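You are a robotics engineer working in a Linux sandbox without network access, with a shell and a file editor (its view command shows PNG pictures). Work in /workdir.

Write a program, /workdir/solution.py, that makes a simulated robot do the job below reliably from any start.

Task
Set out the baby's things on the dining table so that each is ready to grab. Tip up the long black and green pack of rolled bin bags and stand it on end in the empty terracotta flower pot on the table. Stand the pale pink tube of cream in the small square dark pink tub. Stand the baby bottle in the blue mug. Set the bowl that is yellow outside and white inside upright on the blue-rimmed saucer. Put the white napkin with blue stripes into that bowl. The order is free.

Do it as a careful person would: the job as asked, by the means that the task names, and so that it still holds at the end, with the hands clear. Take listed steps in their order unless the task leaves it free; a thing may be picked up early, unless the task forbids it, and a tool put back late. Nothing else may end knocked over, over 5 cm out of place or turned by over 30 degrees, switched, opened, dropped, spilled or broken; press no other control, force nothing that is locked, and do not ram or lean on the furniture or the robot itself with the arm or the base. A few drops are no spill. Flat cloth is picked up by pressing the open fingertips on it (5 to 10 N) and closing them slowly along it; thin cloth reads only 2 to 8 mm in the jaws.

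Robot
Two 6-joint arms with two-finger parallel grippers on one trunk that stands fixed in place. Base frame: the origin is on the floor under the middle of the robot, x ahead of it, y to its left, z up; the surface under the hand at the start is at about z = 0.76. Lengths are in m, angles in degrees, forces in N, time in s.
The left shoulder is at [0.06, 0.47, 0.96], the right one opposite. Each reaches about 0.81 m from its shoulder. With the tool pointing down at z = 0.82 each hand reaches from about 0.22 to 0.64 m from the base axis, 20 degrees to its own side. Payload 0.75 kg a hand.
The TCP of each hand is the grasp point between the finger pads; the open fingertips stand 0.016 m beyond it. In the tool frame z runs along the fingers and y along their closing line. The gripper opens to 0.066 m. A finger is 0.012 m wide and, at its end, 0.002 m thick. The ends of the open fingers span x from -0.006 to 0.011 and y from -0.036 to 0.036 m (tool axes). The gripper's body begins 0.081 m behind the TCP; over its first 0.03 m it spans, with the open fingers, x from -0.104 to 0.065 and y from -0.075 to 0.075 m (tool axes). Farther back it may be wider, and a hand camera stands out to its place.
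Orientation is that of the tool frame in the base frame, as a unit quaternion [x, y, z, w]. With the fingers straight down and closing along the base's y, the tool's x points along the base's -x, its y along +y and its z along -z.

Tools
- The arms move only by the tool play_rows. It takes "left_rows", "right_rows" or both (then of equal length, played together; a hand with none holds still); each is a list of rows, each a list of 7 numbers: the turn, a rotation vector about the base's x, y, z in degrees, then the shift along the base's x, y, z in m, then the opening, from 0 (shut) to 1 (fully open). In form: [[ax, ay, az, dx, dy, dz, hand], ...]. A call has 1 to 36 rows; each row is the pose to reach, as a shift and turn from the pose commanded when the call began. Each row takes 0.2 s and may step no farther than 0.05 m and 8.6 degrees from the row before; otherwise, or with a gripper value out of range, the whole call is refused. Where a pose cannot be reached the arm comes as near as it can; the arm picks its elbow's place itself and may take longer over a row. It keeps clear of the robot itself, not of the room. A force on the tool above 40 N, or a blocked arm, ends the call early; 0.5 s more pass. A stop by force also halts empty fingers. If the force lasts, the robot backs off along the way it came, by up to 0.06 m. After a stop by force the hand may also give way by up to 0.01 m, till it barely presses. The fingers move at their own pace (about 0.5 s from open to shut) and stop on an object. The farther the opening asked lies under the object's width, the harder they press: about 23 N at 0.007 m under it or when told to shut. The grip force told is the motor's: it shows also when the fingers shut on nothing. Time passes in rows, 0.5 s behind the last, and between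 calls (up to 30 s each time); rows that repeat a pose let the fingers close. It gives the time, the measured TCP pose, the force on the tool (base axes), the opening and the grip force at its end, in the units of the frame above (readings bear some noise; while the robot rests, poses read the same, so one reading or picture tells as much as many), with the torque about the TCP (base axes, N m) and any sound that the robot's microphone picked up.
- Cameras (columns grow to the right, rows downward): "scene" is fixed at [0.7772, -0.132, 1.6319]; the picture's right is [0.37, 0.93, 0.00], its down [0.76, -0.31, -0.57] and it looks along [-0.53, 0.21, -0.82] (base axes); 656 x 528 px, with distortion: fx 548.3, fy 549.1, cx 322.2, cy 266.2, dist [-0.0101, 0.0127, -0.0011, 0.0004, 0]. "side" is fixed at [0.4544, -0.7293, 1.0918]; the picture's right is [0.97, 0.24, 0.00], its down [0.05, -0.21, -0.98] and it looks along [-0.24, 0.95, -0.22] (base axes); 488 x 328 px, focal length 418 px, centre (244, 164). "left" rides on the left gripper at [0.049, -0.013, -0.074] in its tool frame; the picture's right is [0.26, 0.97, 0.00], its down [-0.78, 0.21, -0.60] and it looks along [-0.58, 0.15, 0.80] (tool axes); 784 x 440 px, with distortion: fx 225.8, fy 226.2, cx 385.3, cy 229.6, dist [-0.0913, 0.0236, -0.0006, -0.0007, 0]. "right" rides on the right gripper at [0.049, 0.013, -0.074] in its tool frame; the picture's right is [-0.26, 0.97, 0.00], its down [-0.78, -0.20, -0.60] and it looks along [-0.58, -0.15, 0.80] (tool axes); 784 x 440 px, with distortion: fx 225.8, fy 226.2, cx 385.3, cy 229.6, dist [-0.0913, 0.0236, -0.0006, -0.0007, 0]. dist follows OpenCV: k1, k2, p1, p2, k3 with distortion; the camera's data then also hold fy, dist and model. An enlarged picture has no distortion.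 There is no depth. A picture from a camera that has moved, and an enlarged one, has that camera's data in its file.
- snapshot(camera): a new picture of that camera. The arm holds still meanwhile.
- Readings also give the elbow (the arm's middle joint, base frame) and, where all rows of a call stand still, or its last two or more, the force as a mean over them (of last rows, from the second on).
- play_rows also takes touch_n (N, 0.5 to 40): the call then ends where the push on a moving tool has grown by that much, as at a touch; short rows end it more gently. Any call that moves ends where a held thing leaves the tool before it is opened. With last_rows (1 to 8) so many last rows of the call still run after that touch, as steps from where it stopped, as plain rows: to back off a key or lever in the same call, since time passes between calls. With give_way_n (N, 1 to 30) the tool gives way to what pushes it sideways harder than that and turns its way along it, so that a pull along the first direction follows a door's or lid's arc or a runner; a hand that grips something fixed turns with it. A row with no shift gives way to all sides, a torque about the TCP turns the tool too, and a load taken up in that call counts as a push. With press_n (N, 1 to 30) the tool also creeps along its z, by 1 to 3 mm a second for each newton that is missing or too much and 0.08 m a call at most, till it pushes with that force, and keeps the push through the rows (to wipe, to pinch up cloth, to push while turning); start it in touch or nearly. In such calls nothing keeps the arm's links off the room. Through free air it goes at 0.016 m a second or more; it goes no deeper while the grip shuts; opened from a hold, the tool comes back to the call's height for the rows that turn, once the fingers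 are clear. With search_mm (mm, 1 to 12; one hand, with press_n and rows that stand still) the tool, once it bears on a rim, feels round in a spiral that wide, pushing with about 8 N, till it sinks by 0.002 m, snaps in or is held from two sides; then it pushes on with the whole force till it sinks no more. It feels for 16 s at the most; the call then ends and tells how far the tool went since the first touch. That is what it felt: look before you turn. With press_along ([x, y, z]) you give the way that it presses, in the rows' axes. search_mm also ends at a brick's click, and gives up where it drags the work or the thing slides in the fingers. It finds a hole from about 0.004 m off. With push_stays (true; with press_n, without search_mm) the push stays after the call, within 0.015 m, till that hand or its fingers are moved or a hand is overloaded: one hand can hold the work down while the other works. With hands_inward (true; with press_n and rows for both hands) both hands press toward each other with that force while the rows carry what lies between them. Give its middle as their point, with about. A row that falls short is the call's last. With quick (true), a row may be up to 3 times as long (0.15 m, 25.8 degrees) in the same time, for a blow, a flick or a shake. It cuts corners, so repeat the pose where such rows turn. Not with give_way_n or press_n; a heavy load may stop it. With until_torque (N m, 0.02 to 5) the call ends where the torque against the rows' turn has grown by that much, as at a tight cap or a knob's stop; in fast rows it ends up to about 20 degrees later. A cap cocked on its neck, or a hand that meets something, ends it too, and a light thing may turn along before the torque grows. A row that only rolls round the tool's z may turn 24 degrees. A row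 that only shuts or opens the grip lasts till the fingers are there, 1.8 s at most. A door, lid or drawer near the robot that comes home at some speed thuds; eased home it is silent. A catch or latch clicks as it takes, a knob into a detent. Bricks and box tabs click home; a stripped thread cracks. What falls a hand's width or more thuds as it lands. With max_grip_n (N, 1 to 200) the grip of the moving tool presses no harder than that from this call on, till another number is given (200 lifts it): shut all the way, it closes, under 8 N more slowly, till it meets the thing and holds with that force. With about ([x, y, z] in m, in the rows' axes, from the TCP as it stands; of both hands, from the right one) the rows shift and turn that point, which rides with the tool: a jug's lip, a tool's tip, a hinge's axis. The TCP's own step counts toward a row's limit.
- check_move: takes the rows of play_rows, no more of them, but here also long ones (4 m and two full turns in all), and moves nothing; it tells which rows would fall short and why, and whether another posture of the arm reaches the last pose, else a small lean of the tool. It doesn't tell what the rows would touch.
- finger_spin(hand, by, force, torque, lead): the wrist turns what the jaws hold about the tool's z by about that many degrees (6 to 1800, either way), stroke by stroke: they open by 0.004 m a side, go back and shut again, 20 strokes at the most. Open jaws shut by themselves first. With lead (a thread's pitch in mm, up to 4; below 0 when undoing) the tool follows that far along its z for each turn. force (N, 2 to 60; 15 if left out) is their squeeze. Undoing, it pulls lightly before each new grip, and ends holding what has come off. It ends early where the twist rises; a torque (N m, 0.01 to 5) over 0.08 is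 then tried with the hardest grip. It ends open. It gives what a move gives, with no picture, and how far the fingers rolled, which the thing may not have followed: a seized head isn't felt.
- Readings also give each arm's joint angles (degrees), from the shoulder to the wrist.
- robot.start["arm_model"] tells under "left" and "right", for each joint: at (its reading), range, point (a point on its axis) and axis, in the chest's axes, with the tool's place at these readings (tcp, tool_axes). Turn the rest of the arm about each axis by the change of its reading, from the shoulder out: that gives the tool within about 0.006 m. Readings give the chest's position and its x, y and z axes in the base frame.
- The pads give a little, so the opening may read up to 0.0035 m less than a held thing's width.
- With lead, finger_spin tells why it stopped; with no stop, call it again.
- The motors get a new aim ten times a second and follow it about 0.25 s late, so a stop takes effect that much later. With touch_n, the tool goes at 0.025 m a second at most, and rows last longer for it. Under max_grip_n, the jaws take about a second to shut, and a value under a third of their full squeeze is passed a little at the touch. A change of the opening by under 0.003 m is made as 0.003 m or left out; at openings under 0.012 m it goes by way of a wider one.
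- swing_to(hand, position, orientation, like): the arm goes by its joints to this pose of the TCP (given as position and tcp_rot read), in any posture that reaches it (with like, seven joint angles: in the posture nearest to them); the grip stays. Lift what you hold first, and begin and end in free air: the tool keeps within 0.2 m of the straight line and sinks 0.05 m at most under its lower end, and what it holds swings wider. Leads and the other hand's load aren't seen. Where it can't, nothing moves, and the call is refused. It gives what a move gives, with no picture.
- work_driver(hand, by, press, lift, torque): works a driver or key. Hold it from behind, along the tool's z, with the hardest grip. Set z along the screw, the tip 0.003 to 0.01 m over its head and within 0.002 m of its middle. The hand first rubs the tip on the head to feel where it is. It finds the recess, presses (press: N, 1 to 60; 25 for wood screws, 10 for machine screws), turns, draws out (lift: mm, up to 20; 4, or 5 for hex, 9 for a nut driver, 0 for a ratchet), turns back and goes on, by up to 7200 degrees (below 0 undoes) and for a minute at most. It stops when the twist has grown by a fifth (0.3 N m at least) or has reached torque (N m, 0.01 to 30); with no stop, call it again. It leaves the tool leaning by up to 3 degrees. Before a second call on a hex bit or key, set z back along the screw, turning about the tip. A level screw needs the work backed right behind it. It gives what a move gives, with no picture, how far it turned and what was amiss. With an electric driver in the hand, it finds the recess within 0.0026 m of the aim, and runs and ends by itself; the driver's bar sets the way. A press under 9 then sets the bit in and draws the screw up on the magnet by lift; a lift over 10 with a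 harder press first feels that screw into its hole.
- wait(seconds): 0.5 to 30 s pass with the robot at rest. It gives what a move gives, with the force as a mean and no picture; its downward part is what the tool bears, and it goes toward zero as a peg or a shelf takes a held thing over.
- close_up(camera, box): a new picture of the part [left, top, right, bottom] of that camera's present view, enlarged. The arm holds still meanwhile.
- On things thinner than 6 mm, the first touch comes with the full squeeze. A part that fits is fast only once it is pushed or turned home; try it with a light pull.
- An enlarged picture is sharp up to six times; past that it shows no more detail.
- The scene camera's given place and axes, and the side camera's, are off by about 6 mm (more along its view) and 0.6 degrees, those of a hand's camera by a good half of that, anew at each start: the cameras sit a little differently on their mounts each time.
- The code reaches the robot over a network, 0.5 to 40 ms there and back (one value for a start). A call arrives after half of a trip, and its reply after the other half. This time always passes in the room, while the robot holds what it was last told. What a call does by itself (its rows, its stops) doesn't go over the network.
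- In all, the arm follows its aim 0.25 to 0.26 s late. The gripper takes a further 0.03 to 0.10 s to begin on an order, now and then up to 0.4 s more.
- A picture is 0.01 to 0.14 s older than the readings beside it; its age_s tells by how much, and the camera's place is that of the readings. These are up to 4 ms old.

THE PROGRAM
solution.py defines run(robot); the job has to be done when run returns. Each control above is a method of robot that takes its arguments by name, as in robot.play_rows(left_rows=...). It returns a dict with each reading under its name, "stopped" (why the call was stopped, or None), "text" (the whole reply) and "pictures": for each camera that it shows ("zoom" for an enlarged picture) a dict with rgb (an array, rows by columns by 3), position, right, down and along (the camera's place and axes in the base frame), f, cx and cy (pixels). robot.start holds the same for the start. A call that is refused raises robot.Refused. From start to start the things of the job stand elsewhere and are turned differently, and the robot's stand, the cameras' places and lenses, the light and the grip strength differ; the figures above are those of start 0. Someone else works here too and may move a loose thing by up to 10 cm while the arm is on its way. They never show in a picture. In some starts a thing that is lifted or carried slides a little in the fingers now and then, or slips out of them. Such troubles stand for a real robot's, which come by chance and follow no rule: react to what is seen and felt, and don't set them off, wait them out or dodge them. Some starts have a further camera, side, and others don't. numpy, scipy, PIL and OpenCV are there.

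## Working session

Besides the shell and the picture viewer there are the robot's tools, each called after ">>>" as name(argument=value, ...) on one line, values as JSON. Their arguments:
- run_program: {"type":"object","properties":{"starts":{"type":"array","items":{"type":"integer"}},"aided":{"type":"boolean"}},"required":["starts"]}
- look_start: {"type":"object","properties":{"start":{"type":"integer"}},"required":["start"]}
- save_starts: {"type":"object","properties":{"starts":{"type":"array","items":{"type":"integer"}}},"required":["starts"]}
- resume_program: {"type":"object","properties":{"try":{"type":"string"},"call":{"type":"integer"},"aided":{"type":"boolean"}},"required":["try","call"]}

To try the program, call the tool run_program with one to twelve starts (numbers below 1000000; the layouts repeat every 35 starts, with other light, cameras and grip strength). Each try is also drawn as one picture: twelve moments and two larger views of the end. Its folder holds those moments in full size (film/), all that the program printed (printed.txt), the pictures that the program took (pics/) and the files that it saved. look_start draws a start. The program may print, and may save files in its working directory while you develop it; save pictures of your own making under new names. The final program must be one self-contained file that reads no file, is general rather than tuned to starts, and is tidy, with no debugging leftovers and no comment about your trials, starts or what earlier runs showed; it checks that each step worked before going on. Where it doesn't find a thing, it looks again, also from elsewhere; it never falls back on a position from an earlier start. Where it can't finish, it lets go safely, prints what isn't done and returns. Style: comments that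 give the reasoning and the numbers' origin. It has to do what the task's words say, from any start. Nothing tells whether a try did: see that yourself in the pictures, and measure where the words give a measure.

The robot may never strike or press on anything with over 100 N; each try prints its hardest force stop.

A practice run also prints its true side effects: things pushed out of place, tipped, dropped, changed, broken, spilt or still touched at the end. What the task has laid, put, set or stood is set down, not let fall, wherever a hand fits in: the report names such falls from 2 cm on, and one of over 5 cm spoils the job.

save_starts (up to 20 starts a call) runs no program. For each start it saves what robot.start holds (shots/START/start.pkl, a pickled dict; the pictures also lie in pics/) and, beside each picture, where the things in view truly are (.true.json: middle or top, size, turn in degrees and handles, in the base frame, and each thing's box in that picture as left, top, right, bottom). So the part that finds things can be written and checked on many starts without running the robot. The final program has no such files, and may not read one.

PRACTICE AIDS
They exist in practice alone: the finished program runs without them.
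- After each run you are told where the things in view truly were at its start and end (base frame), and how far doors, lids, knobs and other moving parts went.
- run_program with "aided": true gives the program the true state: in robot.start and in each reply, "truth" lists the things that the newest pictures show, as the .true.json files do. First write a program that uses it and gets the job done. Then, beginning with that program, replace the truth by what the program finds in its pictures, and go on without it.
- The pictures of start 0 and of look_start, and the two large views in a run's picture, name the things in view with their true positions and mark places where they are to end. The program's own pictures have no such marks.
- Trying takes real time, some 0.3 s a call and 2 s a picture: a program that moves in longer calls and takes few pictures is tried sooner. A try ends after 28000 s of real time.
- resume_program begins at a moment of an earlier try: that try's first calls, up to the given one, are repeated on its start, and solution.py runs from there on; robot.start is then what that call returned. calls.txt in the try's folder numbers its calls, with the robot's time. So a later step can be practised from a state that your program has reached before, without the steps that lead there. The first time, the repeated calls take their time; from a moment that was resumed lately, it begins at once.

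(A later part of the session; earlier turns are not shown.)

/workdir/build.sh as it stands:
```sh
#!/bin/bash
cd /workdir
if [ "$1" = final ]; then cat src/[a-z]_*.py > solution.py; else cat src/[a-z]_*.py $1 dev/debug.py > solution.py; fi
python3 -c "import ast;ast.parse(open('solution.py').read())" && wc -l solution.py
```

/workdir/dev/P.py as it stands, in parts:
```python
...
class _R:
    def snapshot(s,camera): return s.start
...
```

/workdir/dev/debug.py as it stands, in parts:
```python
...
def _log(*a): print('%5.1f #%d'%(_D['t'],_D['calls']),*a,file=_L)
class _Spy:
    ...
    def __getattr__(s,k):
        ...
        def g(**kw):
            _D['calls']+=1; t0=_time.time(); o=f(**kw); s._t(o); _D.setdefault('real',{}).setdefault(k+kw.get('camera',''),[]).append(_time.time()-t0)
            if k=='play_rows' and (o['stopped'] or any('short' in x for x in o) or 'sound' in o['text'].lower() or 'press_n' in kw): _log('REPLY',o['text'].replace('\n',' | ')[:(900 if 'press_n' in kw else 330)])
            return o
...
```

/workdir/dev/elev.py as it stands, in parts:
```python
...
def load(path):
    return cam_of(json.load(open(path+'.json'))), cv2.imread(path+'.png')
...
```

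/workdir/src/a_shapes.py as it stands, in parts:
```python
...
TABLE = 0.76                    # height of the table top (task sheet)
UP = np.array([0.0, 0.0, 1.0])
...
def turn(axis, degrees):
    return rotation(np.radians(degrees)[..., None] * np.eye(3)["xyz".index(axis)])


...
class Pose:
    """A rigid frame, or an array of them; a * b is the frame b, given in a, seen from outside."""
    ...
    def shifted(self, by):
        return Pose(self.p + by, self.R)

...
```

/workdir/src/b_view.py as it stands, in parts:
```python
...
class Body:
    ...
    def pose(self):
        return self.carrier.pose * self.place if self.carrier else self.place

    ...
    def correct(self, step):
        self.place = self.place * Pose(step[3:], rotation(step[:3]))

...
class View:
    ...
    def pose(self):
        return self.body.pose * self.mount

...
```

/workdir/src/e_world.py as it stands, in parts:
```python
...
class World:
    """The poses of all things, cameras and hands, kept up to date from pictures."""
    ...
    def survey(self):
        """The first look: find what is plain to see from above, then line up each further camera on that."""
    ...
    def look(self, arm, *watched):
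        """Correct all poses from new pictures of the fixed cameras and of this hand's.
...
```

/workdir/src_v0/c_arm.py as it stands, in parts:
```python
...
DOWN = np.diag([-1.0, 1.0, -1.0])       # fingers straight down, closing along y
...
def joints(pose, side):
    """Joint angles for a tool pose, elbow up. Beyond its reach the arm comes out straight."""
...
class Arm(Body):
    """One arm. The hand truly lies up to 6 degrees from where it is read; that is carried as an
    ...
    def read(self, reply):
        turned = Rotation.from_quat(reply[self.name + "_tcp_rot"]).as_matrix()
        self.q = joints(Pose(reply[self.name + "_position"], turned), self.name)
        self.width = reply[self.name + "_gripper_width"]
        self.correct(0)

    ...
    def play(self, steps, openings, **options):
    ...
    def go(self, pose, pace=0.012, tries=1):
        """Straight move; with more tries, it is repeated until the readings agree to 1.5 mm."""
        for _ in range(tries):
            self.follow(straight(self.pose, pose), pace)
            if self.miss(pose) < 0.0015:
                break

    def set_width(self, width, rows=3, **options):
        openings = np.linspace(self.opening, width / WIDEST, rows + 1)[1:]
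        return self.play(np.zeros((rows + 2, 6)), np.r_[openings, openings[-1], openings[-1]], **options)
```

```bash
cd /workdir && cat src/d_plan.py; cat src/b_view.py
```

```text
# ----------------------------------------------------------------- planning

# Room to keep free beyond the shapes above: the mug's handle, whichever way it points, and the bottle's neck.
KEEP_OFF = {"mug": [Part(rings((50, 18), (70, 38), (70, 60), (52, 77), n=16))], "bottle": [Part(rings((27, 80), (24, 120), n=16))]}
BODY_SKIN = np.vstack([skin(points, 0.02) for points in HAND_BODY])
FOREARM_SKIN = skin(FOREARM, 0.025)
SKINS = {name: np.vstack([skin(part.points, 0.015) for part in parts if part.planes is not None])
         for name, parts in SHAPES.items()}

# For each thing: where it goes, the height of its foot there, and its grip force in N.
JOBS = {"tube": ("tub", 0.004, 12), "bottle": ("mug", 0.011, 20), "pack": ("pot", 0.007, 30), "bowl": ("saucer", 0.010, 30)}
STAND_OFF = 0.06        # the hand comes and leaves along its fingers by this much
LIFT = 0.03
YAWS = np.arange(0, 360, 10)


def hand_skin(width):
    return np.vstack([BODY_SKIN] + [skin(points, 0.012) for points in fingers(width)])


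def unease(clearance):
    """Cost of passing this near to something; places are known to some 3 mm."""
    return 20 * np.exp(-np.maximum(clearance, -0.005) / 0.008) + 100 * (clearance < 0.002)


class Room:
    """Distance to the nearest obstacle, up to FAR, on a grid over the table."""
    CELL, FAR = 0.004, 0.044
    LOW, SIZE = np.array([0.0, -0.4, 0.75]), np.array([190, 270, 70])

    def __init__(self, things):
        axes = [(low + self.CELL * np.arange(n)).astype(np.float32) for low, n in zip(self.LOW, self.SIZE)]
        x, y, z = np.meshgrid(*axes, indexing="ij", sparse=True)
        plate = np.hypot(np.maximum(x - PLATE_EDGE[0], 0), np.maximum(z - PLATE_EDGE[1], 0))
        # The far side of the table is taken by a plant and, toward the wall on the left, by soft toys.
        beyond = np.minimum(np.minimum(0.72 - x, 0.65 - y), np.maximum(0.61 - x, 0.38 - y))
        # The table's height is known exactly, so a third of the usual distance will do there.
        self.grid = np.minimum(np.minimum(plate, 3 * (z - TABLE)), np.minimum(beyond, self.FAR))
        for thing in things:
            for part in SHAPES[thing.name] + KEEP_OFF.get(thing.name, []):
                if part.planes is not None:
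                    corners = thing.pose.apply(part.points)
                    region = tuple(map(slice, self.cell(corners.min(0) - self.FAR), self.cell(corners.max(0) + self.FAR)))
                    points = np.stack(np.meshgrid(*(a[r] for a, r in zip(axes, region)), indexing="ij"), -1)
                    self.grid[region] = np.minimum(self.grid[region], part.distance(thing.pose.local(points)))

    def cell(self, points):
        return np.clip(((points - self.LOW) / self.CELL + 0.5).astype(int), 0, self.SIZE - 1)

    def clearance(self, poses, points):
        return self.grid[tuple(np.moveaxis(self.cell(poses.apply(points)), -1, 0))].min(-1)

    def cost(self, side, poses, points):
        """Cost of each of an array of tool poses: infinite out of reach; high near obstacles, near joint
        limits, and with the forearm rolled, where the wrist's play makes the hand's pose less sure."""
        q = joints(poses, side)
        margin = joint_margin(q)
        cost = np.full(len(q), np.inf)
        for some in np.array_split(np.flatnonzero(margin > 0), 1 + len(q) // 500):
            clear = np.minimum(self.clearance(poses[some], points), self.clearance(links(q[some], side)[1], FOREARM_SKIN))
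            cost[some] = unease(clear) + 2 * np.exp(-margin[some] / np.radians(6)) + 0.7 * abs(q[some, 3])
        return cost

    def visit_cost(self, side, tools, points, rise):
        """Cost of coming to the tool poses along the fingers and of rising from them, or the other way round."""
        cost = self.cost(side, tools, points)
        some = np.flatnonzero(cost < np.inf)
        for by in (STAND_OFF / 2, STAND_OFF):
            cost[some] = np.maximum(cost[some], self.cost(side, tools[some].backed(by), points))
        cost[some] += self.cost(side, tools[some].shifted(rise * UP), points)
        return cost


def footings(thing):
    """Frames with the origin at the end that is to be the foot and z toward the other end; x is up
    where the thing lies. Only the pack may stand on either end."""
    own = thing.pose
    ends = [own, own * Pose(HEIGHT[thing.name] * UP, turn("x", 180))]
    if not thing.lying:
        return [min(ends, key=lambda end: end.p[2])]
    return [end * Pose(R=turn("z", np.degrees(np.arctan2(end.R[2, 1], end.R[2, 0]))))
            for end in ends[:1 + (thing.name == "pack")]]


def grip_poses(height, around, tilt, flip=0):
    """Tool poses on a thing's axis. At tilt 0 the fingers point to the foot, at 90 square across the axis."""
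    return Pose(height[:, None] * UP, turn("z", around) @ turn("y", tilt) @ DOWN @ turn("z", flip))


# The pack is held on the full roll, far enough up to keep the fingers over the pot's rim and its end
# clear of the palm; the bottle by its collar; the tube near its top.
GRIP_HEIGHTS = {"pack": [0.133, 0.143], "bottle": [0.124], "tube": [0.092]}


def grips(name, lying):
    """Ways to hold a thing, in the frame of its footing: the tool poses as it is taken and as it is
    carried, the cost of each, and the opening to come with."""
    tilts = np.arange(-90, 91, 7.5)
    if name == "bowl":      # the wall 9 mm under the rim, where it leans out by 16 degrees
        around, tilt, flip = grid(YAWS, tilts[abs(tilts) < 55], [0, 180])
        wall = Pose(R=turn("z", around)) * Pose((0, 0.061, 0.056), turn("x", -16))
        poses = wall * grip_poses(0 * tilt, 0, tilt, flip)
        return poses, poses, (tilt / 25) ** 2, np.full(len(tilt), 0.036)
    if lying:
        # Held lightly near one end, a lying thing swings down between the pads as that end is raised;
        # only the tube is too light for that. The camera had best be on the side that sees it (flip 0).
        around, tilt, last, flip, height = grid(np.arange(-15, 16, 5), tilts[tilts >= 45], [30, 45], [0, 180], GRIP_HEIGHTS[name])
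        last = tilt if name == "tube" else last
        back = max(0.024 - LYING[name][1], 0)       # keeps the fingertips off the table
        taken, held = (grip_poses(height, around, each, flip).backed(back) for each in (tilt, last))
        cost, width = (around / 15) ** 2 + flip / 60 + ((tilt - last) / 60) ** 2, np.full(len(tilt), WIDEST)
    else:
        around, tilt, height = grid(np.arange(0, 360, 15 if name == "bottle" else 90), tilts, GRIP_HEIGHTS[name])
        taken = held = grip_poses(height, around, tilt)
        across = (name == "tube") & (around % 180 == 0)     # across its thickness the tube has twice the play
        cost, width = (tilt / 50) ** 2 + 2.0 * ~across, np.where(across, 0.056, WIDEST)
    for poses in (taken, held):
        cost = cost + unease(np.min([part.distance(poses.apply(BODY_SKIN)).min(-1) for part in SHAPES[name][:2]], 0)) / 2
    return taken, held, cost, width


def tipping(thing, footing, taken, held):
    """Tool poses, straight up, that raise a lying thing to 65 degrees while its foot stays on the table.

    First it swings in the fingers, while gravity's lever is long; then the hand turns with it."""
    angles = np.linspace(0, 65, 9)
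    turned = footing * Pose(R=turn("y", angles))
    lowest = turned.apply(footing.local(thing.pose.apply(SKINS[thing.name])))[..., 2].min(1)
    swing = taken.step_to(held)
    tools = turned * taken.stepped(np.minimum(np.radians(angles) / (np.linalg.norm(swing[:3]) + 1e-6), 1)[:, None] * swing)
    return Pose(tools.p[0] + (tools.p[:, 2] - tools.p[0, 2] + lowest[0] - lowest)[:, None] * UP, tools.R)


def hover_height(name):
    """Height above its seat at which the thing's foot clears the rim by 20 mm."""
    return HEIGHT[JOBS[name][0]] - JOBS[name][1] + 0.02


def seat(name, holder, yaw):
    """Where the thing's footing is to end. The pack cannot stand free on its sealed edge: it is leant
    against the pot's rim, with its foot toward that side so that it stays steep."""
    lean = Pose((-0.010, 0, 0), turn("y", -9)) if name == "pack" else Pose()
    return holder.pose * Pose(JOBS[name][1] * UP, turn("z", yaw)) * lean


class Plan:
    """One way to take a thing: the arm and its opening, the thing's footing (in its own frame), and the
    tool's pose on that footing as the thing is taken and as it is carried."""

    def __init__(self, cost=np.inf, side=None, width=None, footing=None, taken=None, held=None):
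        self.cost, self.side, self.width = cost, side, width
        self.footing, self.taken, self.held = footing, taken, held

    def grasp(self, thing):
        return thing.pose * self.footing * self.taken


def taking_costs(thing, room, choices, failed=()):
    """For each arm, footing and opening, the cost of all the grips; those like a failed plan's cost more."""
    taken, _, own_cost, widths = choices
    for side in SHOULDER:
        for footing in footings(thing):
            for width in np.unique(widths):
                these = np.flatnonzero((widths == width) & (own_cost < 20))
                tools = footing * taken[these]
                cost = own_cost[these] + room.visit_cost(side, tools, hand_skin(width), LIFT)
                for plan in failed:
                    cost += 4 * (plan.side == side) * (abs(tools.R - plan.grasp(thing).R).max((1, 2)) < 0.25)
                order = np.argsort(cost)
                yield side, footing, width, these[order], cost[order]


def plan_move(thing, holder, room, failed=()):
    """The cheapest way to take the thing and to set it into its holder."""
    name, best = thing.name, Plan()
    taken, held, _, _ = choices = grips(name, thing.lying)
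    for side, footing, width, these, cost in taking_costs(thing, room, choices, failed):
        points = hand_skin(width)
        for k, so_far in zip(these[:60], cost):
            if so_far + 1 >= best.cost:
                break
            path = tipping(thing, footing, taken[k], held[k]) if thing.lying else stack([footing * taken[k]] * 2)
            placed = seat(name, holder, YAWS) * held[k]
            swing = abs(joints(placed, side) - joints(path[-1], side)).max(1)
            placing = (room.visit_cost(side, placed, points, hover_height(name)) + 0.5 * swing).min()
            total = so_far + thing.lying * room.cost(side, path[1:], points).max() + placing
            if total < best.cost:
                best = Plan(total, side, width, thing.pose.inv() * footing, taken[k], held[k])
    return best


def plan_drag(pack, room, failed=()):
    """Close to the base plate there is no room for the fingers to go deep round the lying pack. A
    shallow, slanting pinch is enough to draw it out. Returns that pinch and where to take it."""
    around, tilt, flip, height, back = grid(np.arange(-40, 41, 5), [60, 75, 90], [0, 180], [0.105, 0.125, 0.145], [0.008, 0.012])
    pinches = grip_poses(height, around, tilt, flip).backed(back)
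    best = Plan()
    choices = pinches, pinches, (around / 30) ** 2 + 200 * back + 20 * height, np.full(len(back), 0.06)
    for side, footing, width, these, cost in taking_costs(pack, room, choices, failed):
        if cost[0] < best.cost:
            best = Plan(cost[0], side, width, pack.pose.inv() * footing, pinches[these[0]])
    if best.side is None:
        return best, None
    pinch = best.grasp(pack)
    yaw, dx, dy = grid([-20, -10, 0, 10, 20], np.arange(-0.03, 0.051, 0.01), np.arange(-0.06, 0.061, 0.02))
    goals = Pose(pinch.p + np.c_[dx, dy, 0 * dx], turn("z", yaw) @ pinch.R)
    halfway = pinch.stepped(pinch.step_to(goals) / 2)
    body = pinch.local(pack.pose.apply(SKINS["pack"]))[pack.pose.apply(SKINS["pack"])[:, 2] > TABLE + 0.012]
    cost = 30 * np.hypot(dx, dy) + abs(yaw) / 20 + room.visit_cost(best.side, goals, hand_skin(best.width), LIFT) / 2
    for poses in (halfway, goals):
        cost += (unease(room.clearance(poses, body)) + room.cost(best.side, poses, hand_skin(0.05))) / 2
    choices = grips("pack", True)
    few = np.argsort(cost)[:50]
    later = [min(each[0] for *_, each in taking_costs(Body(goals[k] * pinch.inv() * pack.pose, "pack"), room, choices)) for k in few]
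    return best, goals[few[np.argmin(cost[few] + 2 * np.array(later))]]


def within_reach(poses, side):
    """The poses, drawn level toward the shoulder as far as the arm's length asks."""
    wrist = poses.backed(TO_TCP).p - SHOULDER[side]
    allowed = np.sqrt(np.maximum(STRETCH ** 2 - wrist[..., 2:] ** 2, 1e-4))
    return poses.shifted(wrist * [1, 1, 0] * np.minimum(allowed / np.linalg.norm(wrist[..., :2], axis=-1, keepdims=True) - 1, 0))


def plan_route(side, start, end, room, points):
    """A path up, across and down: the lowest and shortest that keeps the points (tool frame) clear.

    The hand turns as it would with all joints running evenly, so no joint meets its limit on the way."""
    s = np.linspace(0, 1, 30)[:, None]
    turned = links(joints(start, side) * (1 - s) + joints(end, side) * s, side)[2].R
    aside = np.sin(np.pi * s) * unit(np.cross(UP, end.p - start.p))
    best = (np.inf, None)
    for bulge in (0, 0.05, -0.05, 0.1, -0.1, 0.15, -0.15):
        level = Pose(start.p * (1 - s) + end.p * s + bulge * aside, turned)
        lowest = level.apply(points)[..., 2:].min(1)
        for floor in TABLE + np.arange(0.035, 0.26, 0.02):
            across = within_reach(level.shifted(np.maximum(floor - lowest, 0) * UP), side)
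            path = stack([*straight(start, across[0])[:-1], *across, *straight(across[-1], end)[1:]])
            lengths = np.linalg.norm(np.diff(path.p, axis=0), axis=1)
            cost = np.minimum(room.cost(side, path, points), 1000)[1:]
            jump = abs(np.diff(joints(path, side), axis=0)).max()
            total = (cost * (lengths + 0.002)).sum() / 0.05 + 8 * lengths.sum() + 1000 * (jump > 0.6)
            best = min(best, (total, path), key=lambda pair: pair[0])
    return best


# ----------------------------------------------------------------- pictures

# Colours as ranges of log(R/G), log(G/B) and log brightness, after the picture has been
# balanced so that the yellow tablecloth reads CLOTH. That takes out exposure and colour cast.
CLOTH = np.array([0.10, 0.32, 0.0])
COLOURS = {
    "crimson": [((0.7, 9), (-9, 0.05), (-9, 9))],
    "clay": [((0.40, 1.1), (0.22, 9), (-9, 0.3))],
    "white": [((-0.02, 0.14), (-0.02, 0.20), (-0.6, 9))],
    "china": [((-0.02, 0.16), (0.02, 0.23), (-1.5, 9))],
    "pink": [((0.14, 0.55), (-0.2, 0.10), (-0.8, 9))],
    "salmon": [((0.17, 0.6), (-0.02, 0.19), (-0.8, 9))],
    "green": [((-9, -0.15), (0.25, 9), (-9, 9))],
    "wrapper": [((-9, -0.1), (0.2, 9), (-9, 9)), ((-9, 0.22), (-0.3, 0.15), (-9, -0.8)), ((-9, 0.35), (-0.3, 0.33), (-9, -1.3))],
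    "black": [((-9, 0.25), (-0.3, 0.2), (-9, -0.75))],
    "blue": [((-9, -0.15), (-9, -0.45), (-9, 9))],
}
SOFT = np.array([0.05, 0.06, 0.3])      # over this much beyond its range a colour fades out


def sample(image, uv):
    flat = uv.reshape(len(uv), -1, 2).astype(np.float32)
< truncated lines 271-333 >
...lumns[body]] += spread


def camera_pose(picture):
    axes = np.array([picture["right"], picture["down"], picture["along"]], float).T
    return Pose(picture["position"], Rotation.from_matrix(axes).as_matrix())


class View:
    """One picture, taken by a camera that sits at `mount` on `body`."""

    def __init__(self, picture, body, mount=Pose()):
        self.body, self.mount = body, mount
        self.f = np.array([picture["f"], picture.get("fy", picture["f"])])
        self.centre = np.array([picture["cx"], picture["cy"]])
        self.dist = np.array(picture.get("dist", np.zeros(5)))
        self.rgb = cv2.GaussianBlur(picture["rgb"].astype(np.float32), (0, 0), 0.7)
        self.light = cv2.GaussianBlur(picture["rgb"].astype(np.float32) ** 2, (0, 0), 0.7)
        self.free = np.pad(np.ones(np.array(self.rgb.shape[:2]) - 6, np.float32), 3)
        self.maps = {}
        r, g, b = np.log(self.rgb + 12).transpose(2, 0, 1)     # 12: keeps the grain of dark pixels small
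        self.tone = np.dstack([r - g, g - b, (r + g + b) / 3])
        self.tone += (CLOTH - self.cloth_tone()).astype(np.float32)

    @property
    def pose(self):
        return self.body.pose * self.mount

    def cloth_tone(self):
        grid = np.stack(np.meshgrid(np.arange(0.25, 0.75, 0.01), np.arange(-0.2, 0.42, 0.01), TABLE), -1)
        tones = sample(self.tone, self.project(grid.reshape(-1, 3)))
        yellow = (abs(tones[:, 0] - 0.1) < 0.16) & (abs(tones[:, 1] - 0.37) < 0.2) & (tones[:, 2] > 4.2)
        return np.median(tones[yellow], 0) if yellow.sum() > 30 else CLOTH + [0, 0, 5.1]

    def pixels(self, local):
        """Pixels of points in the camera's frame; points behind it land far outside the picture."""
        x, y = (np.clip(local[..., i] / np.maximum(local[..., 2], 1e-3), -4, 4) for i in (0, 1))
        k1, k2, p1, p2, k3 = self.dist
        r2 = x * x + y * y
        k = 1 + r2 * (k1 + r2 * (k2 + r2 * k3))
        k += 2 * (p1 * y + p2 * x)
        return np.stack([(x * k + p2 * r2) * self.f[0] + self.centre[0], (y * k + p1 * r2) * self.f[1] + self.centre[1]], -1)

    def project(self, points):
        return self.pixels(self.pose.local(points))

    def like(self, colour):
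        """How much each pixel looks like the colour, 0 to 1. For "line": how blue and dark it is."""
        if colour not in self.maps:
            if colour == "line":
                self.maps[colour] = self.tone @ np.float32([-1, -1, -0.7])
            else:
                fits = []
                for ranges in np.array(COLOURS[colour], np.float32):
                    beyond = np.maximum(ranges[:, 0] - self.tone, self.tone - ranges[:, 1]) / SOFT
                    fits.append(np.clip(1 - np.maximum.reduce(list(beyond.transpose(2, 0, 1))), 0, 1))
                self.maps[colour] = np.max(fits, 0).astype(np.float32)
        return self.maps[colour]

    def outline(self, points, count):
        """Points along the outline of a convex set: in space, in pixels, and their outward normals."""
        pose = self.pose
        nearness = 1 / np.linalg.norm(points - pose.p, axis=1, keepdims=True)
        rays = (points - pose.p) * nearness
        # The hull is taken as seen straight on, so that it is right also for things beside the camera.
        ahead = unit(rays.mean(0))
        across = unit(np.array([ahead[1], -ahead[0], 0]) + 1e-6)
        flat = rays @ np.c_[across, np.cross(ahead, across)] / np.maximum(rays @ ahead, 0.02)[:, None]
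        loop = cv2.convexHull(flat.astype(np.float32), returnPoints=False)[:, 0]
        corners = np.c_[rays, nearness][np.r_[loop, loop[0]]]
        run = np.r_[0, np.cumsum(np.linalg.norm(np.diff(corners[:, :3], axis=0), axis=1))]
        at = ((np.arange(count) + 0.5) / count + np.array([[0], [0.002], [-0.002]])) * run[-1]
        mixed = np.stack([np.interp(at, run, column) for column in corners.T], -1)
        on = pose.p + mixed[..., :3] / mixed[..., 3:]
        uv = self.pixels(pose.local(on))
        along = (uv[1] - uv[2]) / (np.linalg.norm(uv[1] - uv[2], axis=1, keepdims=True) + 1e-9)
        return on[0], uv[0], along[:, ::-1] * [1, -1]

    def cover(self, points, margin):
        """Mark what lies behind a piece of the robot as not seen."""
        depth = self.pose.local(points)[:, 2]
        if depth.max() > 0.02:
            forward = np.maximum(0.005 - depth, 0)[:, None] * self.pose.R[:, 2]
            polygon = np.clip(self.outline(points + forward, 300)[1], -3000, 3000).astype(np.int32)
            cv2.fillPoly(self.free, [polygon], 0)
            cv2.polylines(self.free, [polygon], True, 0, 2 * margin)

    def contrast(self, colour, uv, normal, gap):
        """How well the pixels `gap` to either side of the points fit an outline of the colour, 0 to 1."""
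        image = self.like(colour)
        inside, outside = sample(image, uv - gap * normal), sample(image, uv + gap * normal)
        if colour == "line":        # the blue lines stand out by 0.1 to 0.5, by distance
            return np.clip((sample(image, uv) - np.maximum(inside, outside)) / 0.12, 0, 1)
        return np.clip(inside - outside, 0, 1)


class Trace:
    """The stretches of one part's outline that nothing hides in a view."""

    def __init__(self, view, thing, part, things):
        self.view, self.thing, self.colour = view, thing, part.colour
        eye = view.pose.p
        size = part.radius * view.f[0] / np.linalg.norm(thing.pose.apply(part.middle) - eye)
        count = int(np.clip(1.2 * size, 24, 80))
        points, uv, normal = view.outline(thing.pose.apply(part.points), count)
        depth = view.pose.local(points)[:, 2]
        seen = (sample(view.free, uv) > 0.99) & (depth > 0.02)
        sight = (eye - points) / np.linalg.norm(eye - points, axis=1, keepdims=True)
        for other in things if seen.any() else ():
            for piece in SHAPES[other.name]:
                if piece is part or piece.planes is None:
                    continue
                if np.linalg.norm(np.cross(other.pose.apply(piece.middle) - points, sight), axis=1).min() > piece.radius + 0.003:
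                    continue
                if other is not thing:
                    start, grown = points + 0.004 * sight, 0.002
                elif piece.colour == part.colour:       # no edge shows in front of the same colour either
                    start, grown = points - 0.2 * sight, -0.0005
                else:
                    start, grown = points + 0.004 * sight, -0.0005
                seen &= ~piece.blocks(other.pose.local(start), other.pose.local(eye), grown)
        self.points, self.uv, self.normal = points[seen], uv[seen], normal[seen]
        self.weight = min(1.0, 30 / count)          # neighbouring points share their errors
        self.scale = view.f[0] / np.maximum(depth[seen], 0.05) / 1000           # pixels per mm
        self.gap = np.maximum(1.8, 2.2 * self.scale * (self.colour == "line"))[:, None, None]

    def match(self, reach):
        """For each point: pixels along its normal to the best edge within reach, and how good that is."""
        steps = np.arange(-reach - 1, reach + 1.1, 0.5)
        normal = self.normal[:, None]
        uv = self.uv[:, None] + steps[:, None] * normal
        fits = self.view.contrast(self.colour, uv, normal, self.gap) * sample(self.view.free, uv)
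        if self.colour == "line":
            blue = self.view.like("line")
            peak = 2 * sample(blue, uv) - sample(blue, uv - self.gap * normal) - sample(blue, uv + self.gap * normal)
        else:
            peak = np.linalg.norm(sample(self.view.light, uv + 0.7 * normal) - sample(self.view.light, uv - 0.7 * normal), axis=2)
        # The colour says which edge it is, the steepest change says exactly where it lies.
        top = np.zeros(peak.shape, bool)
        top[:, 1:-1] = (peak[:, 1:-1] >= peak[:, 2:]) & (peak[:, 1:-1] > peak[:, :-2])
        fits = cv2.dilate(fits, np.ones((1, 3))) * top
        best = (fits * np.maximum(peak, 0) ** 0.3 * np.exp(-0.5 * (steps / (1.2 * reach)) ** 2)).argmax(1)
        rows, best = np.arange(len(best)), np.clip(best, 1, len(steps) - 2)
        a, b, c = (peak[rows, best + k] for k in (-1, 0, 1))
        fine = np.clip((c - a) / np.maximum(2 * b - a - c, 1e-6) / 4, -0.25, 0.25)
        return steps[best] + fine, fits[rows, best]


def traces(views, wanted, things):
    found = [Trace(view, thing, part, things) for view in views for thing in wanted
             for part in SHAPES[thing.name] if part.colour]
    return [trace for trace in found if len(trace.points) > 2]


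def support(views, thing, things):
    """Share of the thing's expected outline that the pictures show, and on how many points that rests."""
    hits = total = 0.0
    for trace in traces(views, [thing], things):
        offset, fits = trace.match(3)
        hits += trace.weight * (np.minimum(1.5 * fits, 1) * (abs(offset) < 1.3 + 0.8 * trace.scale)).sum()
        total += trace.weight * len(fits)
    return hits / max(total, 1), total


def fit(views, wanted, things, doubt, reaches, guesses=None):
    """Correct the bodies in `doubt` until the outlines of the `wanted` things lie on the edges in the pictures.

    Robust least squares, a round for each of the `reaches` (mm), with the doubt as its prior;
    the doubt shrinks by what the pictures tell."""
    prior = normal = np.linalg.inv(doubt.matrix)
    moved = np.zeros(len(prior))
    for body, step in (guesses or {}).items():
        body.correct(step)
        moved[doubt.columns[body]] = step
    for reach in reaches:
        rows, offsets, weights, widths = [], [], [], []
        for trace in traces(views, wanted, things):
            pixels = max(3, round(reach * max(np.median(trace.scale), 0.5)))
            offset, fits = trace.match(pixels)
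            slope = ((trace.view.project(trace.points + 1e-4 * np.eye(3)[:, None]) - trace.uv) * trace.normal).sum(2).T / 1e-4
            row = np.zeros((len(offset), len(prior)))
            for body, sign in ((trace.thing, 1), (trace.thing.carrier, 1), (trace.view.body, -1)):
                if body in doubt.columns:
                    lever = trace.points - body.pose.p
                    row[:, doubt.columns[body]] += sign * np.c_[np.cross(lever, slope), slope] @ body.basis()
            sigma = np.hypot(0.7, 0.7 * trace.scale)        # grain of the picture, and 0.7 mm of the shapes
            rows.append(row)
            offsets.append(offset)
            weights.append(fits * trace.weight / sigma ** 2)
            widths.append(np.maximum(sigma, pixels / 4))
        if not rows:
            break
        J, offset, weight, width = (np.concatenate(v) for v in (rows, offsets, weights, widths))
        step = np.zeros(len(prior))
        for widen in (3, 2, 1.5, 1, 1, 1):
            w = weight / (1 + ((offset - J @ step) / (widen * 1.5 * width)) ** 2) ** 2
            normal = J.T @ (w[:, None] * J) + prior
            step = np.linalg.solve(normal, J.T @ (w * offset) - prior @ moved)
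        moved += step
        for body, column in doubt.columns.items():
            body.correct(step[column])
    doubt.matrix = np.linalg.inv(normal)


def merit(views, thing, things):
    """The support, marked down where little of the thing can be seen."""
    share, total = support(views, thing, things)
    return share * total / (total + 10)


CELL = 0.005        # step of the searches


def square(half):
    """Level shifts that fill a square."""
    within = np.arange(-half, half - 1e-9, CELL)
    return np.c_[tuple(grid(within, within, [0.0]))]


def rough_fit(name, poses, offsets, views):
    """Try each of the poses with each of the offsets. Returns the best score and its pose."""
    scores = np.zeros((len(poses.p), len(offsets)))
    for view in views:
        gap = 1.5 + CELL * view.f[0] / max(np.linalg.norm(poses.p.mean(0) - view.pose.p), 0.15)
        for part in SHAPES[name]:
            if part.colour:
                points, _, normal = map(np.array, zip(*(view.outline(each, 20) for each in poses.apply(part.points))))
                uv = view.project(points[:, None] + offsets[:, None])
                scores += (view.contrast(part.colour, uv, normal[:, None], gap) * sample(view.free, uv)).sum(2)
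    pose, offset = np.unravel_index(scores.argmax(), scores.shape)
    return scores.max(), poses[pose].shifted(offsets[offset])


def on_table(name, views, lying, near=None):
    """The likeliest poses of a thing anywhere on the table, or within 0.15 m of `near`."""
    tile = 0.06
    offsets = square(tile / 2)
    key = [part for part in SHAPES[name] if part.colour not in (None, "line")][-1]
    yaws = np.arange(0, 360, 12) if lying else np.arange(0, SYMMETRY.get(name, 1), 20)
    # Outlines are only tried on the tiles where most of the views show the thing's own colour.
    tiles = np.c_[tuple(grid(np.arange(0.23, 0.76, tile), np.arange(-0.27, 0.6, tile)))]
    if near is not None:
        tiles = tiles[np.linalg.norm(tiles - near[:2], axis=1) < 0.15]
    height = TABLE + (LYING[name][1] if lying else key.middle[2])
    spots = np.c_[tiles, np.full(len(tiles), height)][:, None] + 1.5 * offsets
    shown = sum(sample(view.like(key.colour), view.project(spots)) for view in views) if len(tiles) else spots[..., 0]
    promise = np.sort(shown, axis=1)[:, -6:].mean(1)
    tiles = tiles[np.argsort(-promise)[:min((promise > 0.5).sum(), 360 // len(yaws))]]
    peaks = [rough_fit(name, resting(name, lying, x, y, yaws), offsets, views) for x, y in tiles]
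    return [pose for _, pose in sorted(peaks, key=lambda peak: -peak[0])[:4]]


def best_of(name, poses, carrier, views, others):
    """Fit the thing from each of the poses; returns the best merit and the thing as it was fitted."""
    best = (0.0, None)
    for pose in poses:
        thing = Body(pose, name)
        thing.hand_to(carrier)
        fit(views, [thing], others + [thing], Doubt({thing: thing.leeway(6 if carrier else 15)}), (12, 7, 4))
        best = max(best, (merit(views, thing, others + [thing]), thing), key=lambda pair: pair[0])
    return best


def aim(view, things):
    """First guess for a camera that is far off: the correction that turns it, by up to 9 degrees
    about each axis, so that the outlines fit best."""
    found, pose = traces([view], things, things), view.body.pose
    best = np.zeros(3)
    for degrees, gap in ((np.arange(-9, 9.1, 1.5), 5), (np.arange(-1.5, 1.6, 0.5), 2.5)):
        turns = best + np.radians(np.stack(np.meshgrid(degrees, degrees, degrees[::2]), -1).reshape(-1, 3)) @ pose.R.T
        score = -0.05 * (np.degrees(turns) ** 2).sum(1)
        for trace in found:
            uv = view.project(Pose(pose.p, rotation(-turns)).apply(trace.points - pose.p))
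            score += trace.weight * (view.contrast(trace.colour, uv, trace.normal, gap) * sample(view.free, uv)).sum(1)
        best = turns[score.argmax()]
    return np.linalg.solve(view.body.basis(), np.r_[best, 0, 0, 0])
```

```bash
cd /workdir && cat > dev/x_nap2.py <<'E'

import json as _js
def run(robot):
    X=_js.load(open('/tmp/exp.json')); e=X.pop(0); _js.dump(X,open('/tmp/exp.json','w')); _log('EXP',e); print(e)
    st=dict(robot.start); st['pictures']={}
    for c in ('scene','side','left','right'): st['pictures'].update(robot.snapshot(camera=c)['pictures'])
    robot.start=st
    world=World(robot); world.survey(); arm=world.arms['left']
    ims=[]
    def tr(tag,cams=('scene','side')):
        row=[]
        for cam in cams:
            o=robot.snapshot(camera=cam); T=[t for t in o['truth'] if t['name']=='napkin']; im=o['pictures'][cam]['rgb'][...,::-1]
            cv2.imwrite('n_%s_%s.png'%(tag,cam),im)
            row.append(cv2.resize(im[40:340,350:650] if cam=='scene' else im[30:230,210:410],(330,330),interpolation=cv2.INTER_CUBIC))
            if T and cam=='scene': _log('TRUTH',tag,{k:v for k,v in T[0].items() if k in('centre','corners','own_corners','top_z')},'w %.1f'%(arm.width*1000),arm.pose.p*1000); res=T[0]
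        ims.append(np.vstack(row)); cv2.imwrite('sheet.jpg',np.hstack(ims)); return res
    T={t['name']:t for t in robot.snapshot(camera='scene')['truth']}
    sh=(world.things['pot'].pose.p-T['flower pot']['centre'])*[1,1,0]
    c=np.mean(T['napkin']['corners'],0)+sh+np.r_[e['at'],0]/1000
    R=turn('z',e['yaw'])@DOWN
    p=Pose(c*[1,1,0]+(TABLE+.028)*UP,R)
    arm.go(p.shifted(.06*UP),.03); world.look(arm); arm.go(p,tries=2)
    for k in range(e.get('n',1)):
        if k: arm.play(np.zeros((4,6)),1.0)
        arm.play(np.zeros((8,6)),1.0,press_n=e['press'])
        n=e.get('rows',14)
        arm.play(np.zeros((n+3,6)),np.r_[np.linspace(1,0,n+1)[1:],0,0,0],press_n=e['press'],max_grip_n=200)
    tr('1closed')
    arm.go(p.shifted(.27*UP),.02); t=tr('2up')
    b=world.things['bowl'].pose.p; off=(np.array(t['centre'])+sh-arm.pose.p)*[1,1,0]
    arm.go(Pose(b+.29*UP-1.5*off,p.R),.02); tr('3over')
    arm.go(Pose(b+.14*UP-1.5*off,p.R)); tr('4down')
    arm.go(Pose(b+.04*UP,p.R))
    arm.set_width(.04); arm.go(Pose(b+.2*UP,p.R),.02); tr('5out')
E
sed -i "s/'press_n' in kw): _log/0): _log/" dev/debug.py
./build.sh dev/x_nap2.py; cat > /tmp/exp.json <<'E'
[{"at":[0,0],"yaw":0,"press":8},{"at":[0,-32],"yaw":0,"press":8},{"at":[0,0],"yaw":90,"press":10,"n":2}]
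E
```

```text
1382 solution.py
```

>>> resume_program(try="010_start0", call=107, aided=true)

```text
start 0: the program ran to its end; ended at 180 s after 33 calls; force stops 0; side effects: none; picture: runs/011_start0/film.png
truly, at the start (base frame, m): roll of bin bags middle [0.229, 0.16, 0.786], turned -90.0 degrees; flower pot top [0.37, 0.16, 0.767], turned -90.0 degrees; hand cream tube middle [0.323, -0.073, 0.815], turned -96.0 degrees; pink caddy top [0.323, 0.027, 0.764], turned 118.0 degrees; baby bottle middle [0.28, -0.149, 0.842], turned 12.0 degrees; tea mug top [0.41, -0.138, 0.765], turned 89.0 degrees; breakfast bowl middle [0.536, 0.071, 0.793], turned -9.0 degrees; saucer middle [0.27, 0.35, 0.769], turned -90.0 degrees; napkin middle [0.431, 0.421, 0.762], its own corners [[0.347, 0.47, 0.76], [0.347, 0.47, 0.761], [0.346, 0.469, 0.761], [0.347, 0.47, 0.761]], 28% lying open; sponge caddy middle [0.323, 0.027, 0.792], turned 118.0 degrees; tea mug middle [0.41, -0.124, 0.805], turned 89.0 degrees; flower pot middle [0.37, 0.16, 0.814], turned -90.0 degrees
truly, at the end (base frame, m): roll of bin bags middle [0.388, 0.171, 0.86], turned -134.0 degrees; flower pot top [0.371, 0.16, 0.767], turned -89.0 degrees; hand cream tube middle [0.323, -0.073, 0.815], turned -96.0 degrees; pink caddy top [0.323, 0.027, 0.764], turned 118.0 degrees; baby bottle middle [0.28, -0.149, 0.842], turned 12.0 degrees; tea mug top [0.41, -0.138, 0.765], turned 89.0 degrees; breakfast bowl middle [0.27, 0.349, 0.8], turned -72.0 degrees; saucer middle [0.27, 0.35, 0.769], turned -90.0 degrees; napkin middle [0.431, 0.419, 0.765], its own corners [[0.37, 0.466, 0.76], [0.382, 0.465, 0.76], [0.387, 0.479, 0.762], [0.393, 0.478, 0.765]], 22% lying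 open; tissue middle [0.375, 0.545, 0.837], its own corners [[0.286, 0.588, 0.828], [0.296, 0.481, 0.837], [0.465, 0.503, 0.828], [0.455, 0.608, 0.836]], 84% lying open; flower pot middle [0.371, 0.16, 0.814], turned -89.0 degrees; tissue box middle [0.375, 0.545, 0.794], turned -90.0 degrees; charm magnet middle [0.22, 0.694, 1.023], turned 0.0 degrees; charm magnet middle [0.275, 0.694, 1.042], turned 0.0 degrees; charm magnet middle [0.34, 0.694, 1.023], turned 0.0 degrees; sponge caddy middle [0.323, 0.027, 0.792], turned 118.0 degrees
{'at': [0, 0], 'yaw': 0, 'press': 8}
```

```bash
cd /workdir; ls runs | tail -3; cat /tmp/exp.json; cat runs/011_start0/log.txt | cut -c1-420
```

```text
009_start25
010_start0
011_start0
[{"at": [0, -32], "yaw": 0, "press": 8}, {"at": [0, 0], "yaw": 90, "press": 10, "n": 2}]140.4 #0 EXP {'at': [0, 0], 'yaw': 0, 'press': 8}
140.4 #8 seek tissue box not found False
140.4 #8 seek saucer not found False
140.4 #8 seek bowl not found False
140.4 #8 survey pot 0.80 tub 0.66 mug 0.66 tube 0.81 bottle 0.76 tissue box 0.49 pack 0.49 MISSING ['saucer', 'bowl']
150.0 #10   move left to [437.8 419.3 848. ] tilt 0 len 26 top 873 err [-0.7  1.1  0.6] [ 0.7  0.4 -4. ] w 65.8
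150.0 #13 seek saucer not found False
150.0 #13 seek bowl found [268.  358.  792.8]
150.0 #13 look 1 left hand by [-0.4 -0.7 -0.1] [1.1 1.6 1.1] shift [ 3.  5. -0.]  | pack* err [-2.9  6.5 -6. ] tilt 15/75 z 0.860 | bowl err [-4.3  3.9 -7.2] tilt 0/0 z 0.800 sup pack 0.55/33
153.2 #14   move left to [437.8 419.3 788. ] tilt 0 len 57 top 845 err [ 0.1  0.4 -0.2] [-1.2  0.6  0.7] w 65.8
154.3 #15   move left to [437.8 419.3 788. ] tilt 0 len 1 top 789 err [-0.1  0.  -0.1] [-1.2 -0.2 -1.6] w 65.8
162.3 #18 TRUTH 1closed {'centre': [0.434, 0.418, 0.765], 'corners': [[0.497, 0.468, 0.781], [0.376, 0.464, 0.76], [0.354, 0.376, 0.76], [0.511, 0.362, 0.779]], 'top_z': 0.795, 'own_corners': [[0.376, 0.464, 0.76], [0.388, 0.462, 0.76], [0.395, 0.476, 0.76], [0.405, 0.474, 0.76]]} w 0.0 [439.7 419.4 774.4]
166.3 #20   move left to [ 437.8  419.3 1058. ] tilt 0 len 284 top 1058 err [ 0.1  0.8 -0.2] [ 3.9 -0.7 -7.7] w 0.0
166.3 #21 TRUTH 2up {'centre': [0.431, 0.419, 0.765], 'corners': [[0.501, 0.469, 0.781], [0.37, 0.466, 0.76], [0.349, 0.376, 0.76], [0.512, 0.362, 0.777]], 'top_z': 0.794, 'own_corners': [[0.37, 0.466, 0.76], [0.382, 0.465, 0.76], [0.387, 0.479, 0.762], [0.393, 0.478, 0.765]]} w 0.0 [ 441.7  418.7 1050.3]
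169.2 #23   move left to [ 281.3  350.7 1050. ] tilt 0 len 174 top 1050 err [ 0.1 -0.4  0. ] [-1.3  0.8  6.1] w 0.0
169.2 #24 TRUTH 3over {'centre': [0.431, 0.419, 0.765], 'corners': [[0.501, 0.469, 0.781], [0.37, 0.466, 0.76], [0.349, 0.376, 0.76], [0.512, 0.362, 0.777]], 'top_z': 0.794, 'own_corners': [[0.37, 0.466, 0.76], [0.382, 0.465, 0.76], [0.387, 0.479, 0.762], [0.393, 0.478, 0.765]]} w 0.0 [ 280.   351.5 1056.1]
173.0 #26   move left to [281.3 350.7 900. ] tilt 0 len 156 top 1056 err [ 0.1 -0.1  0.2] [-2.5  1.5  0.1] w 0.0
173.0 #27 TRUTH 4down {'centre': [0.431, 0.419, 0.765], 'corners': [[0.501, 0.469, 0.781], [0.37, 0.466, 0.76], [0.349, 0.376, 0.76], [0.512, 0.362, 0.777]], 'top_z': 0.794, 'own_corners': [[0.37, 0.466, 0.76], [0.382, 0.465, 0.76], [0.387, 0.479, 0.762], [0.393, 0.478, 0.765]]} w 0.0 [278.8 352.2 900.1]
175.8 #29   move left to [268.7 357.7 800. ] tilt 0 len 101 top 900 err [-0.1 -0.  -0.3] [-0.7  0.8  0.3] w 0.0
177.3 #30   width 40 -> 40.0 force 0.1 hand moved [-0.7 -0.1 -0.8]
180.0 #31   move left to [268.7 357.7 960. ] tilt 0 len 161 top 960 err [ 0. -0.  0.] [ 3.6 -2.2  0.6] w 40.0
180.0 #32 TRUTH 5out {'centre': [0.431, 0.419, 0.765], 'corners': [[0.501, 0.469, 0.781], [0.37, 0.466, 0.76], [0.349, 0.376, 0.76], [0.512, 0.362, 0.777]], 'top_z': 0.794, 'own_corners': [[0.37, 0.466, 0.76], [0.382, 0.465, 0.76], [0.387, 0.479, 0.762], [0.393, 0.478, 0.765]]} w 40.0 [272.3 355.4 960.6]
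180.0 #33 END real 200 s {'snapshotscene': (9, 22), 'snapshotside': (8, 7), 'snapshotleft': (3, 4), 'snapshotright': (2, 3), 'play_rows': (11, 158)}
```

View /workdir/runs/011_start0/sheet.jpg

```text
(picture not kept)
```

```bash
cd /workdir && cat > /tmp/o.py <<'E'
exec(open('dev/P.py').read())
import pickle
D=pickle.load(open('runs/010_start0/dbg.pkl','rb'))
tg=joints(Pose((.4392,.4109,.788),turn('z',90)@DOWN),'left')
for m in D['moves'][-12:]: print(np.round(np.degrees(tg-m[3]),2).tolist())
E
python3 /tmp/o.py
```

```text
[4.67, 12.66, -13.01, 8.71, -13.69, -149.11]
[2.8, 18.66, -7.09, 7.53, -25.65, -148.23]
[0.3, 11.18, 3.86, -2.41, -17.74, 1.37]
[0.67, -0.22, 0.12, -2.35, -2.19, 1.84]
[0.67, -0.22, 0.12, -2.35, -2.19, 1.84]
[0.67, 11.65, 5.04, -2.35, -18.98, 1.84]
[0.67, 19.15, 19.16, -2.35, -40.6, 1.84]
[21.09, 44.68, -6.49, -2.35, -40.48, 22.26]
[21.09, 36.7, -21.85, -2.35, -17.14, 22.26]
[21.09, 24.31, -28.45, -2.35, 1.85, 22.26]
[21.09, 38.9, -19.55, -2.35, -21.64, 22.26]
[45.55, 57.51, -7.48, -2.35, -52.31, -83.28]
```

```bash
cd /workdir && cat > dev/x_nap2.py <<'E'

import json as _js
def run(robot):
    X=_js.load(open('/tmp/exp.json')); e=X.pop(0); _js.dump(X,open('/tmp/exp.json','w')); _log('EXP',e); print(e)
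    st=dict(robot.start); st['pictures']=robot.snapshot(camera='left')['pictures']; robot.start=st
    arm=Arm(robot,'left'); arm.correct(np.radians([0.67,-0.22,0.12,-2.35,-2.19,1.84])); sh=np.array([.007,-.0015,0])
    ims=[]
    def tr(tag,cams=('scene','side','left')):
        row=[]
        for cam in cams:
            o=robot.snapshot(camera=cam); T=[t for t in o['truth'] if t['name']=='napkin']; im=o['pictures'][cam]['rgb'][...,::-1]
            cv2.imwrite('n_%s_%s.png'%(tag,cam),im)
            row.append(cv2.resize(im[40:340,350:650] if cam=='scene' else im[30:230,210:410] if cam=='side' else im[:330,230:560],(300,300),interpolation=cv2.INTER_CUBIC))
            if T and cam=='scene': _log('TRUTH',tag,{k:v for k,v in T[0].items() if k in('centre','corners','own_corners','top_z')},'w %.1f'%(arm.width*1000),(arm.pose.p-sh)*1000); res=T[0]
        ims.append(np.vstack(row)); cv2.imwrite('sheet.jpg',np.hstack(ims)); return res
    c=np.array([.4355,.415,0])+sh+np.r_[e['at'],0]/1000
    R=turn('z',e['yaw'])@turn('y',e.get('tilt',0))@DOWN
    p=Pose(c*[1,1,0]+(TABLE+.026)*UP,R)
    arm.go(p.shifted(.03*UP),.03); arm.go(p,tries=1)
    for k in range(e.get('n',1)):
        if k: arm.play(np.zeros((4,6)),1.0)
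        arm.play(np.zeros((8,6)),1.0,press_n=e['press'])
        n=e.get('rows',14)
        r=arm.play(np.zeros((n+3,6)),np.r_[np.linspace(1,0,n+1)[1:],0,0,0],press_n=e['press'],max_grip_n=200); _log('closed',arm.width*1000,r['left_wrist_force'],arm.pose.p*1000)
    tr('1closed')
    if arm.width<.0002 and not e.get('on'): return
    arm.go(p.shifted(.27*UP),.025); t=tr('2up')
    if t['top_z']<.9: return
    b=np.array([.27,.349,.767])+sh; off=(np.array(t['centre'])+sh-arm.pose.p)*[1,1,0]
    arm.go(Pose(b+.29*UP-1.5*off,p.R),.025)
    arm.go(Pose(b+.14*UP-1.5*off,p.R),.02); tr('4down')
    arm.go(Pose(b+.04*UP,p.R),.02)
    arm.set_width(.04,rows=1); arm.go(Pose(b+.2*UP,p.R),.03); tr('5out')
E
./build.sh dev/x_nap2.py; cat > /tmp/exp.json <<'E'
[{"at":[0,-32],"yaw":0,"press":8},{"at":[0,-38],"yaw":90,"press":8},{"at":[-10,0],"yaw":90,"press":10,"n":2}]
E
```

```text
1380 solution.py
```

>>> resume_program(try="010_start0", call=107, aided=true)

```text
start 0: the program ran to its end; ended at 172 s after 23 calls; force stops 0; side effects: none; picture: runs/012_start0/film.png
truly, at the start (base frame, m): roll of bin bags middle [0.229, 0.16, 0.786], turned -90.0 degrees; flower pot top [0.37, 0.16, 0.767], turned -90.0 degrees; hand cream tube middle [0.323, -0.073, 0.815], turned -96.0 degrees; pink caddy top [0.323, 0.027, 0.764], turned 118.0 degrees; baby bottle middle [0.28, -0.149, 0.842], turned 12.0 degrees; tea mug top [0.41, -0.138, 0.765], turned 89.0 degrees; breakfast bowl middle [0.536, 0.071, 0.793], turned -9.0 degrees; saucer middle [0.27, 0.35, 0.769], turned -90.0 degrees; napkin middle [0.431, 0.421, 0.762], its own corners [[0.347, 0.47, 0.76], [0.347, 0.47, 0.761], [0.346, 0.469, 0.761], [0.347, 0.47, 0.761]], 28% lying open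; sponge caddy middle [0.323, 0.027, 0.792], turned 118.0 degrees; tea mug middle [0.41, -0.124, 0.805], turned 89.0 degrees; flower pot middle [0.37, 0.16, 0.814], turned -90.0 degrees
truly, at the end (base frame, m): roll of bin bags middle [0.388, 0.171, 0.86], turned -134.0 degrees; flower pot top [0.371, 0.16, 0.767], turned -89.0 degrees; hand cream tube middle [0.323, -0.073, 0.815], turned -96.0 degrees; pink caddy top [0.323, 0.027, 0.764], turned 118.0 degrees; baby bottle middle [0.28, -0.149, 0.842], turned 12.0 degrees; tea mug top [0.41, -0.138, 0.765], turned 89.0 degrees; breakfast bowl middle [0.27, 0.349, 0.8], turned -72.0 degrees; saucer middle [0.27, 0.35, 0.769], turned -90.0 degrees; napkin middle [0.269, 0.343, 0.8], its own corners [[0.277, 0.35, 0.774], [0.247, 0.36, 0.774], [0.213, 0.402, 0.837], [0.229, 0.398, 0.854]], 16% lying open; tissue middle [0.375, 0.545, 0.837], its own corners [[0.286, 0.588, 0.828], [0.296, 0.481, 0.837], [0.465, 0.503, 0.828], [0.455, 0.608, 0.836]], 84% lying open; flower pot middle [0.371, 0.16, 0.814], turned -89.0 degrees; tissue box middle [0.375, 0.545, 0.794], turned -90.0 degrees; charm magnet middle [0.22, 0.694, 1.023], turned 0.0 degrees; charm magnet middle [0.275, 0.694, 1.042], turned 0.0 degrees; charm magnet middle [0.34, 0.694, 1.023], turned 0.0 degrees; sponge caddy middle [0.323, 0.027, 0.792], turned 118.0 degrees
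{'at': [0, -32], 'yaw': 0, 'press': 8}
```

>>> resume_program(try="010_start0", call=107, aided=true)

```text
start 0: the program ran to its end; ended at 170 s after 23 calls; force stops 0; side effects: none; picture: runs/013_start0/film.png
truly, at the start (base frame, m): roll of bin bags middle [0.229, 0.16, 0.786], turned -90.0 degrees; flower pot top [0.37, 0.16, 0.767], turned -90.0 degrees; hand cream tube middle [0.323, -0.073, 0.815], turned -96.0 degrees; pink caddy top [0.323, 0.027, 0.764], turned 118.0 degrees; baby bottle middle [0.28, -0.149, 0.842], turned 12.0 degrees; tea mug top [0.41, -0.138, 0.765], turned 89.0 degrees; breakfast bowl middle [0.536, 0.071, 0.793], turned -9.0 degrees; saucer middle [0.27, 0.35, 0.769], turned -90.0 degrees; napkin middle [0.431, 0.421, 0.762], its own corners [[0.347, 0.47, 0.76], [0.347, 0.47, 0.761], [0.346, 0.469, 0.761], [0.347, 0.47, 0.761]], 28% lying open; sponge caddy middle [0.323, 0.027, 0.792], turned 118.0 degrees; tea mug middle [0.41, -0.124, 0.805], turned 89.0 degrees; flower pot middle [0.37, 0.16, 0.814], turned -90.0 degrees
truly, at the end (base frame, m): roll of bin bags middle [0.388, 0.171, 0.86], turned -134.0 degrees; flower pot top [0.371, 0.16, 0.767], turned -89.0 degrees; hand cream tube middle [0.323, -0.073, 0.815], turned -96.0 degrees; pink caddy top [0.323, 0.027, 0.764], turned 118.0 degrees; baby bottle middle [0.28, -0.149, 0.842], turned 12.0 degrees; tea mug top [0.41, -0.138, 0.765], turned 89.0 degrees; breakfast bowl middle [0.27, 0.349, 0.8], turned -72.0 degrees; saucer middle [0.27, 0.35, 0.769], turned -90.0 degrees; napkin middle [0.274, 0.35, 0.798], its own corners [[0.301, 0.335, 0.781], [0.24, 0.305, 0.805], [0.259, 0.378, 0.779], [0.225, 0.392, 0.857]],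 15% lying open; tissue middle [0.375, 0.545, 0.837], its own corners [[0.286, 0.588, 0.828], [0.296, 0.481, 0.837], [0.465, 0.503, 0.828], [0.455, 0.608, 0.836]], 84% lying open; flower pot middle [0.371, 0.16, 0.814], turned -89.0 degrees; tissue box middle [0.375, 0.545, 0.794], turned -90.0 degrees; charm magnet middle [0.22, 0.694, 1.023], turned 0.0 degrees; charm magnet middle [0.275, 0.694, 1.042], turned 0.0 degrees; charm magnet middle [0.34, 0.694, 1.023], turned 0.0 degrees; pompom toy middle [0.584, 0.441, 0.79]
{'at': [0, -38], 'yaw': 90, 'press': 8}
```

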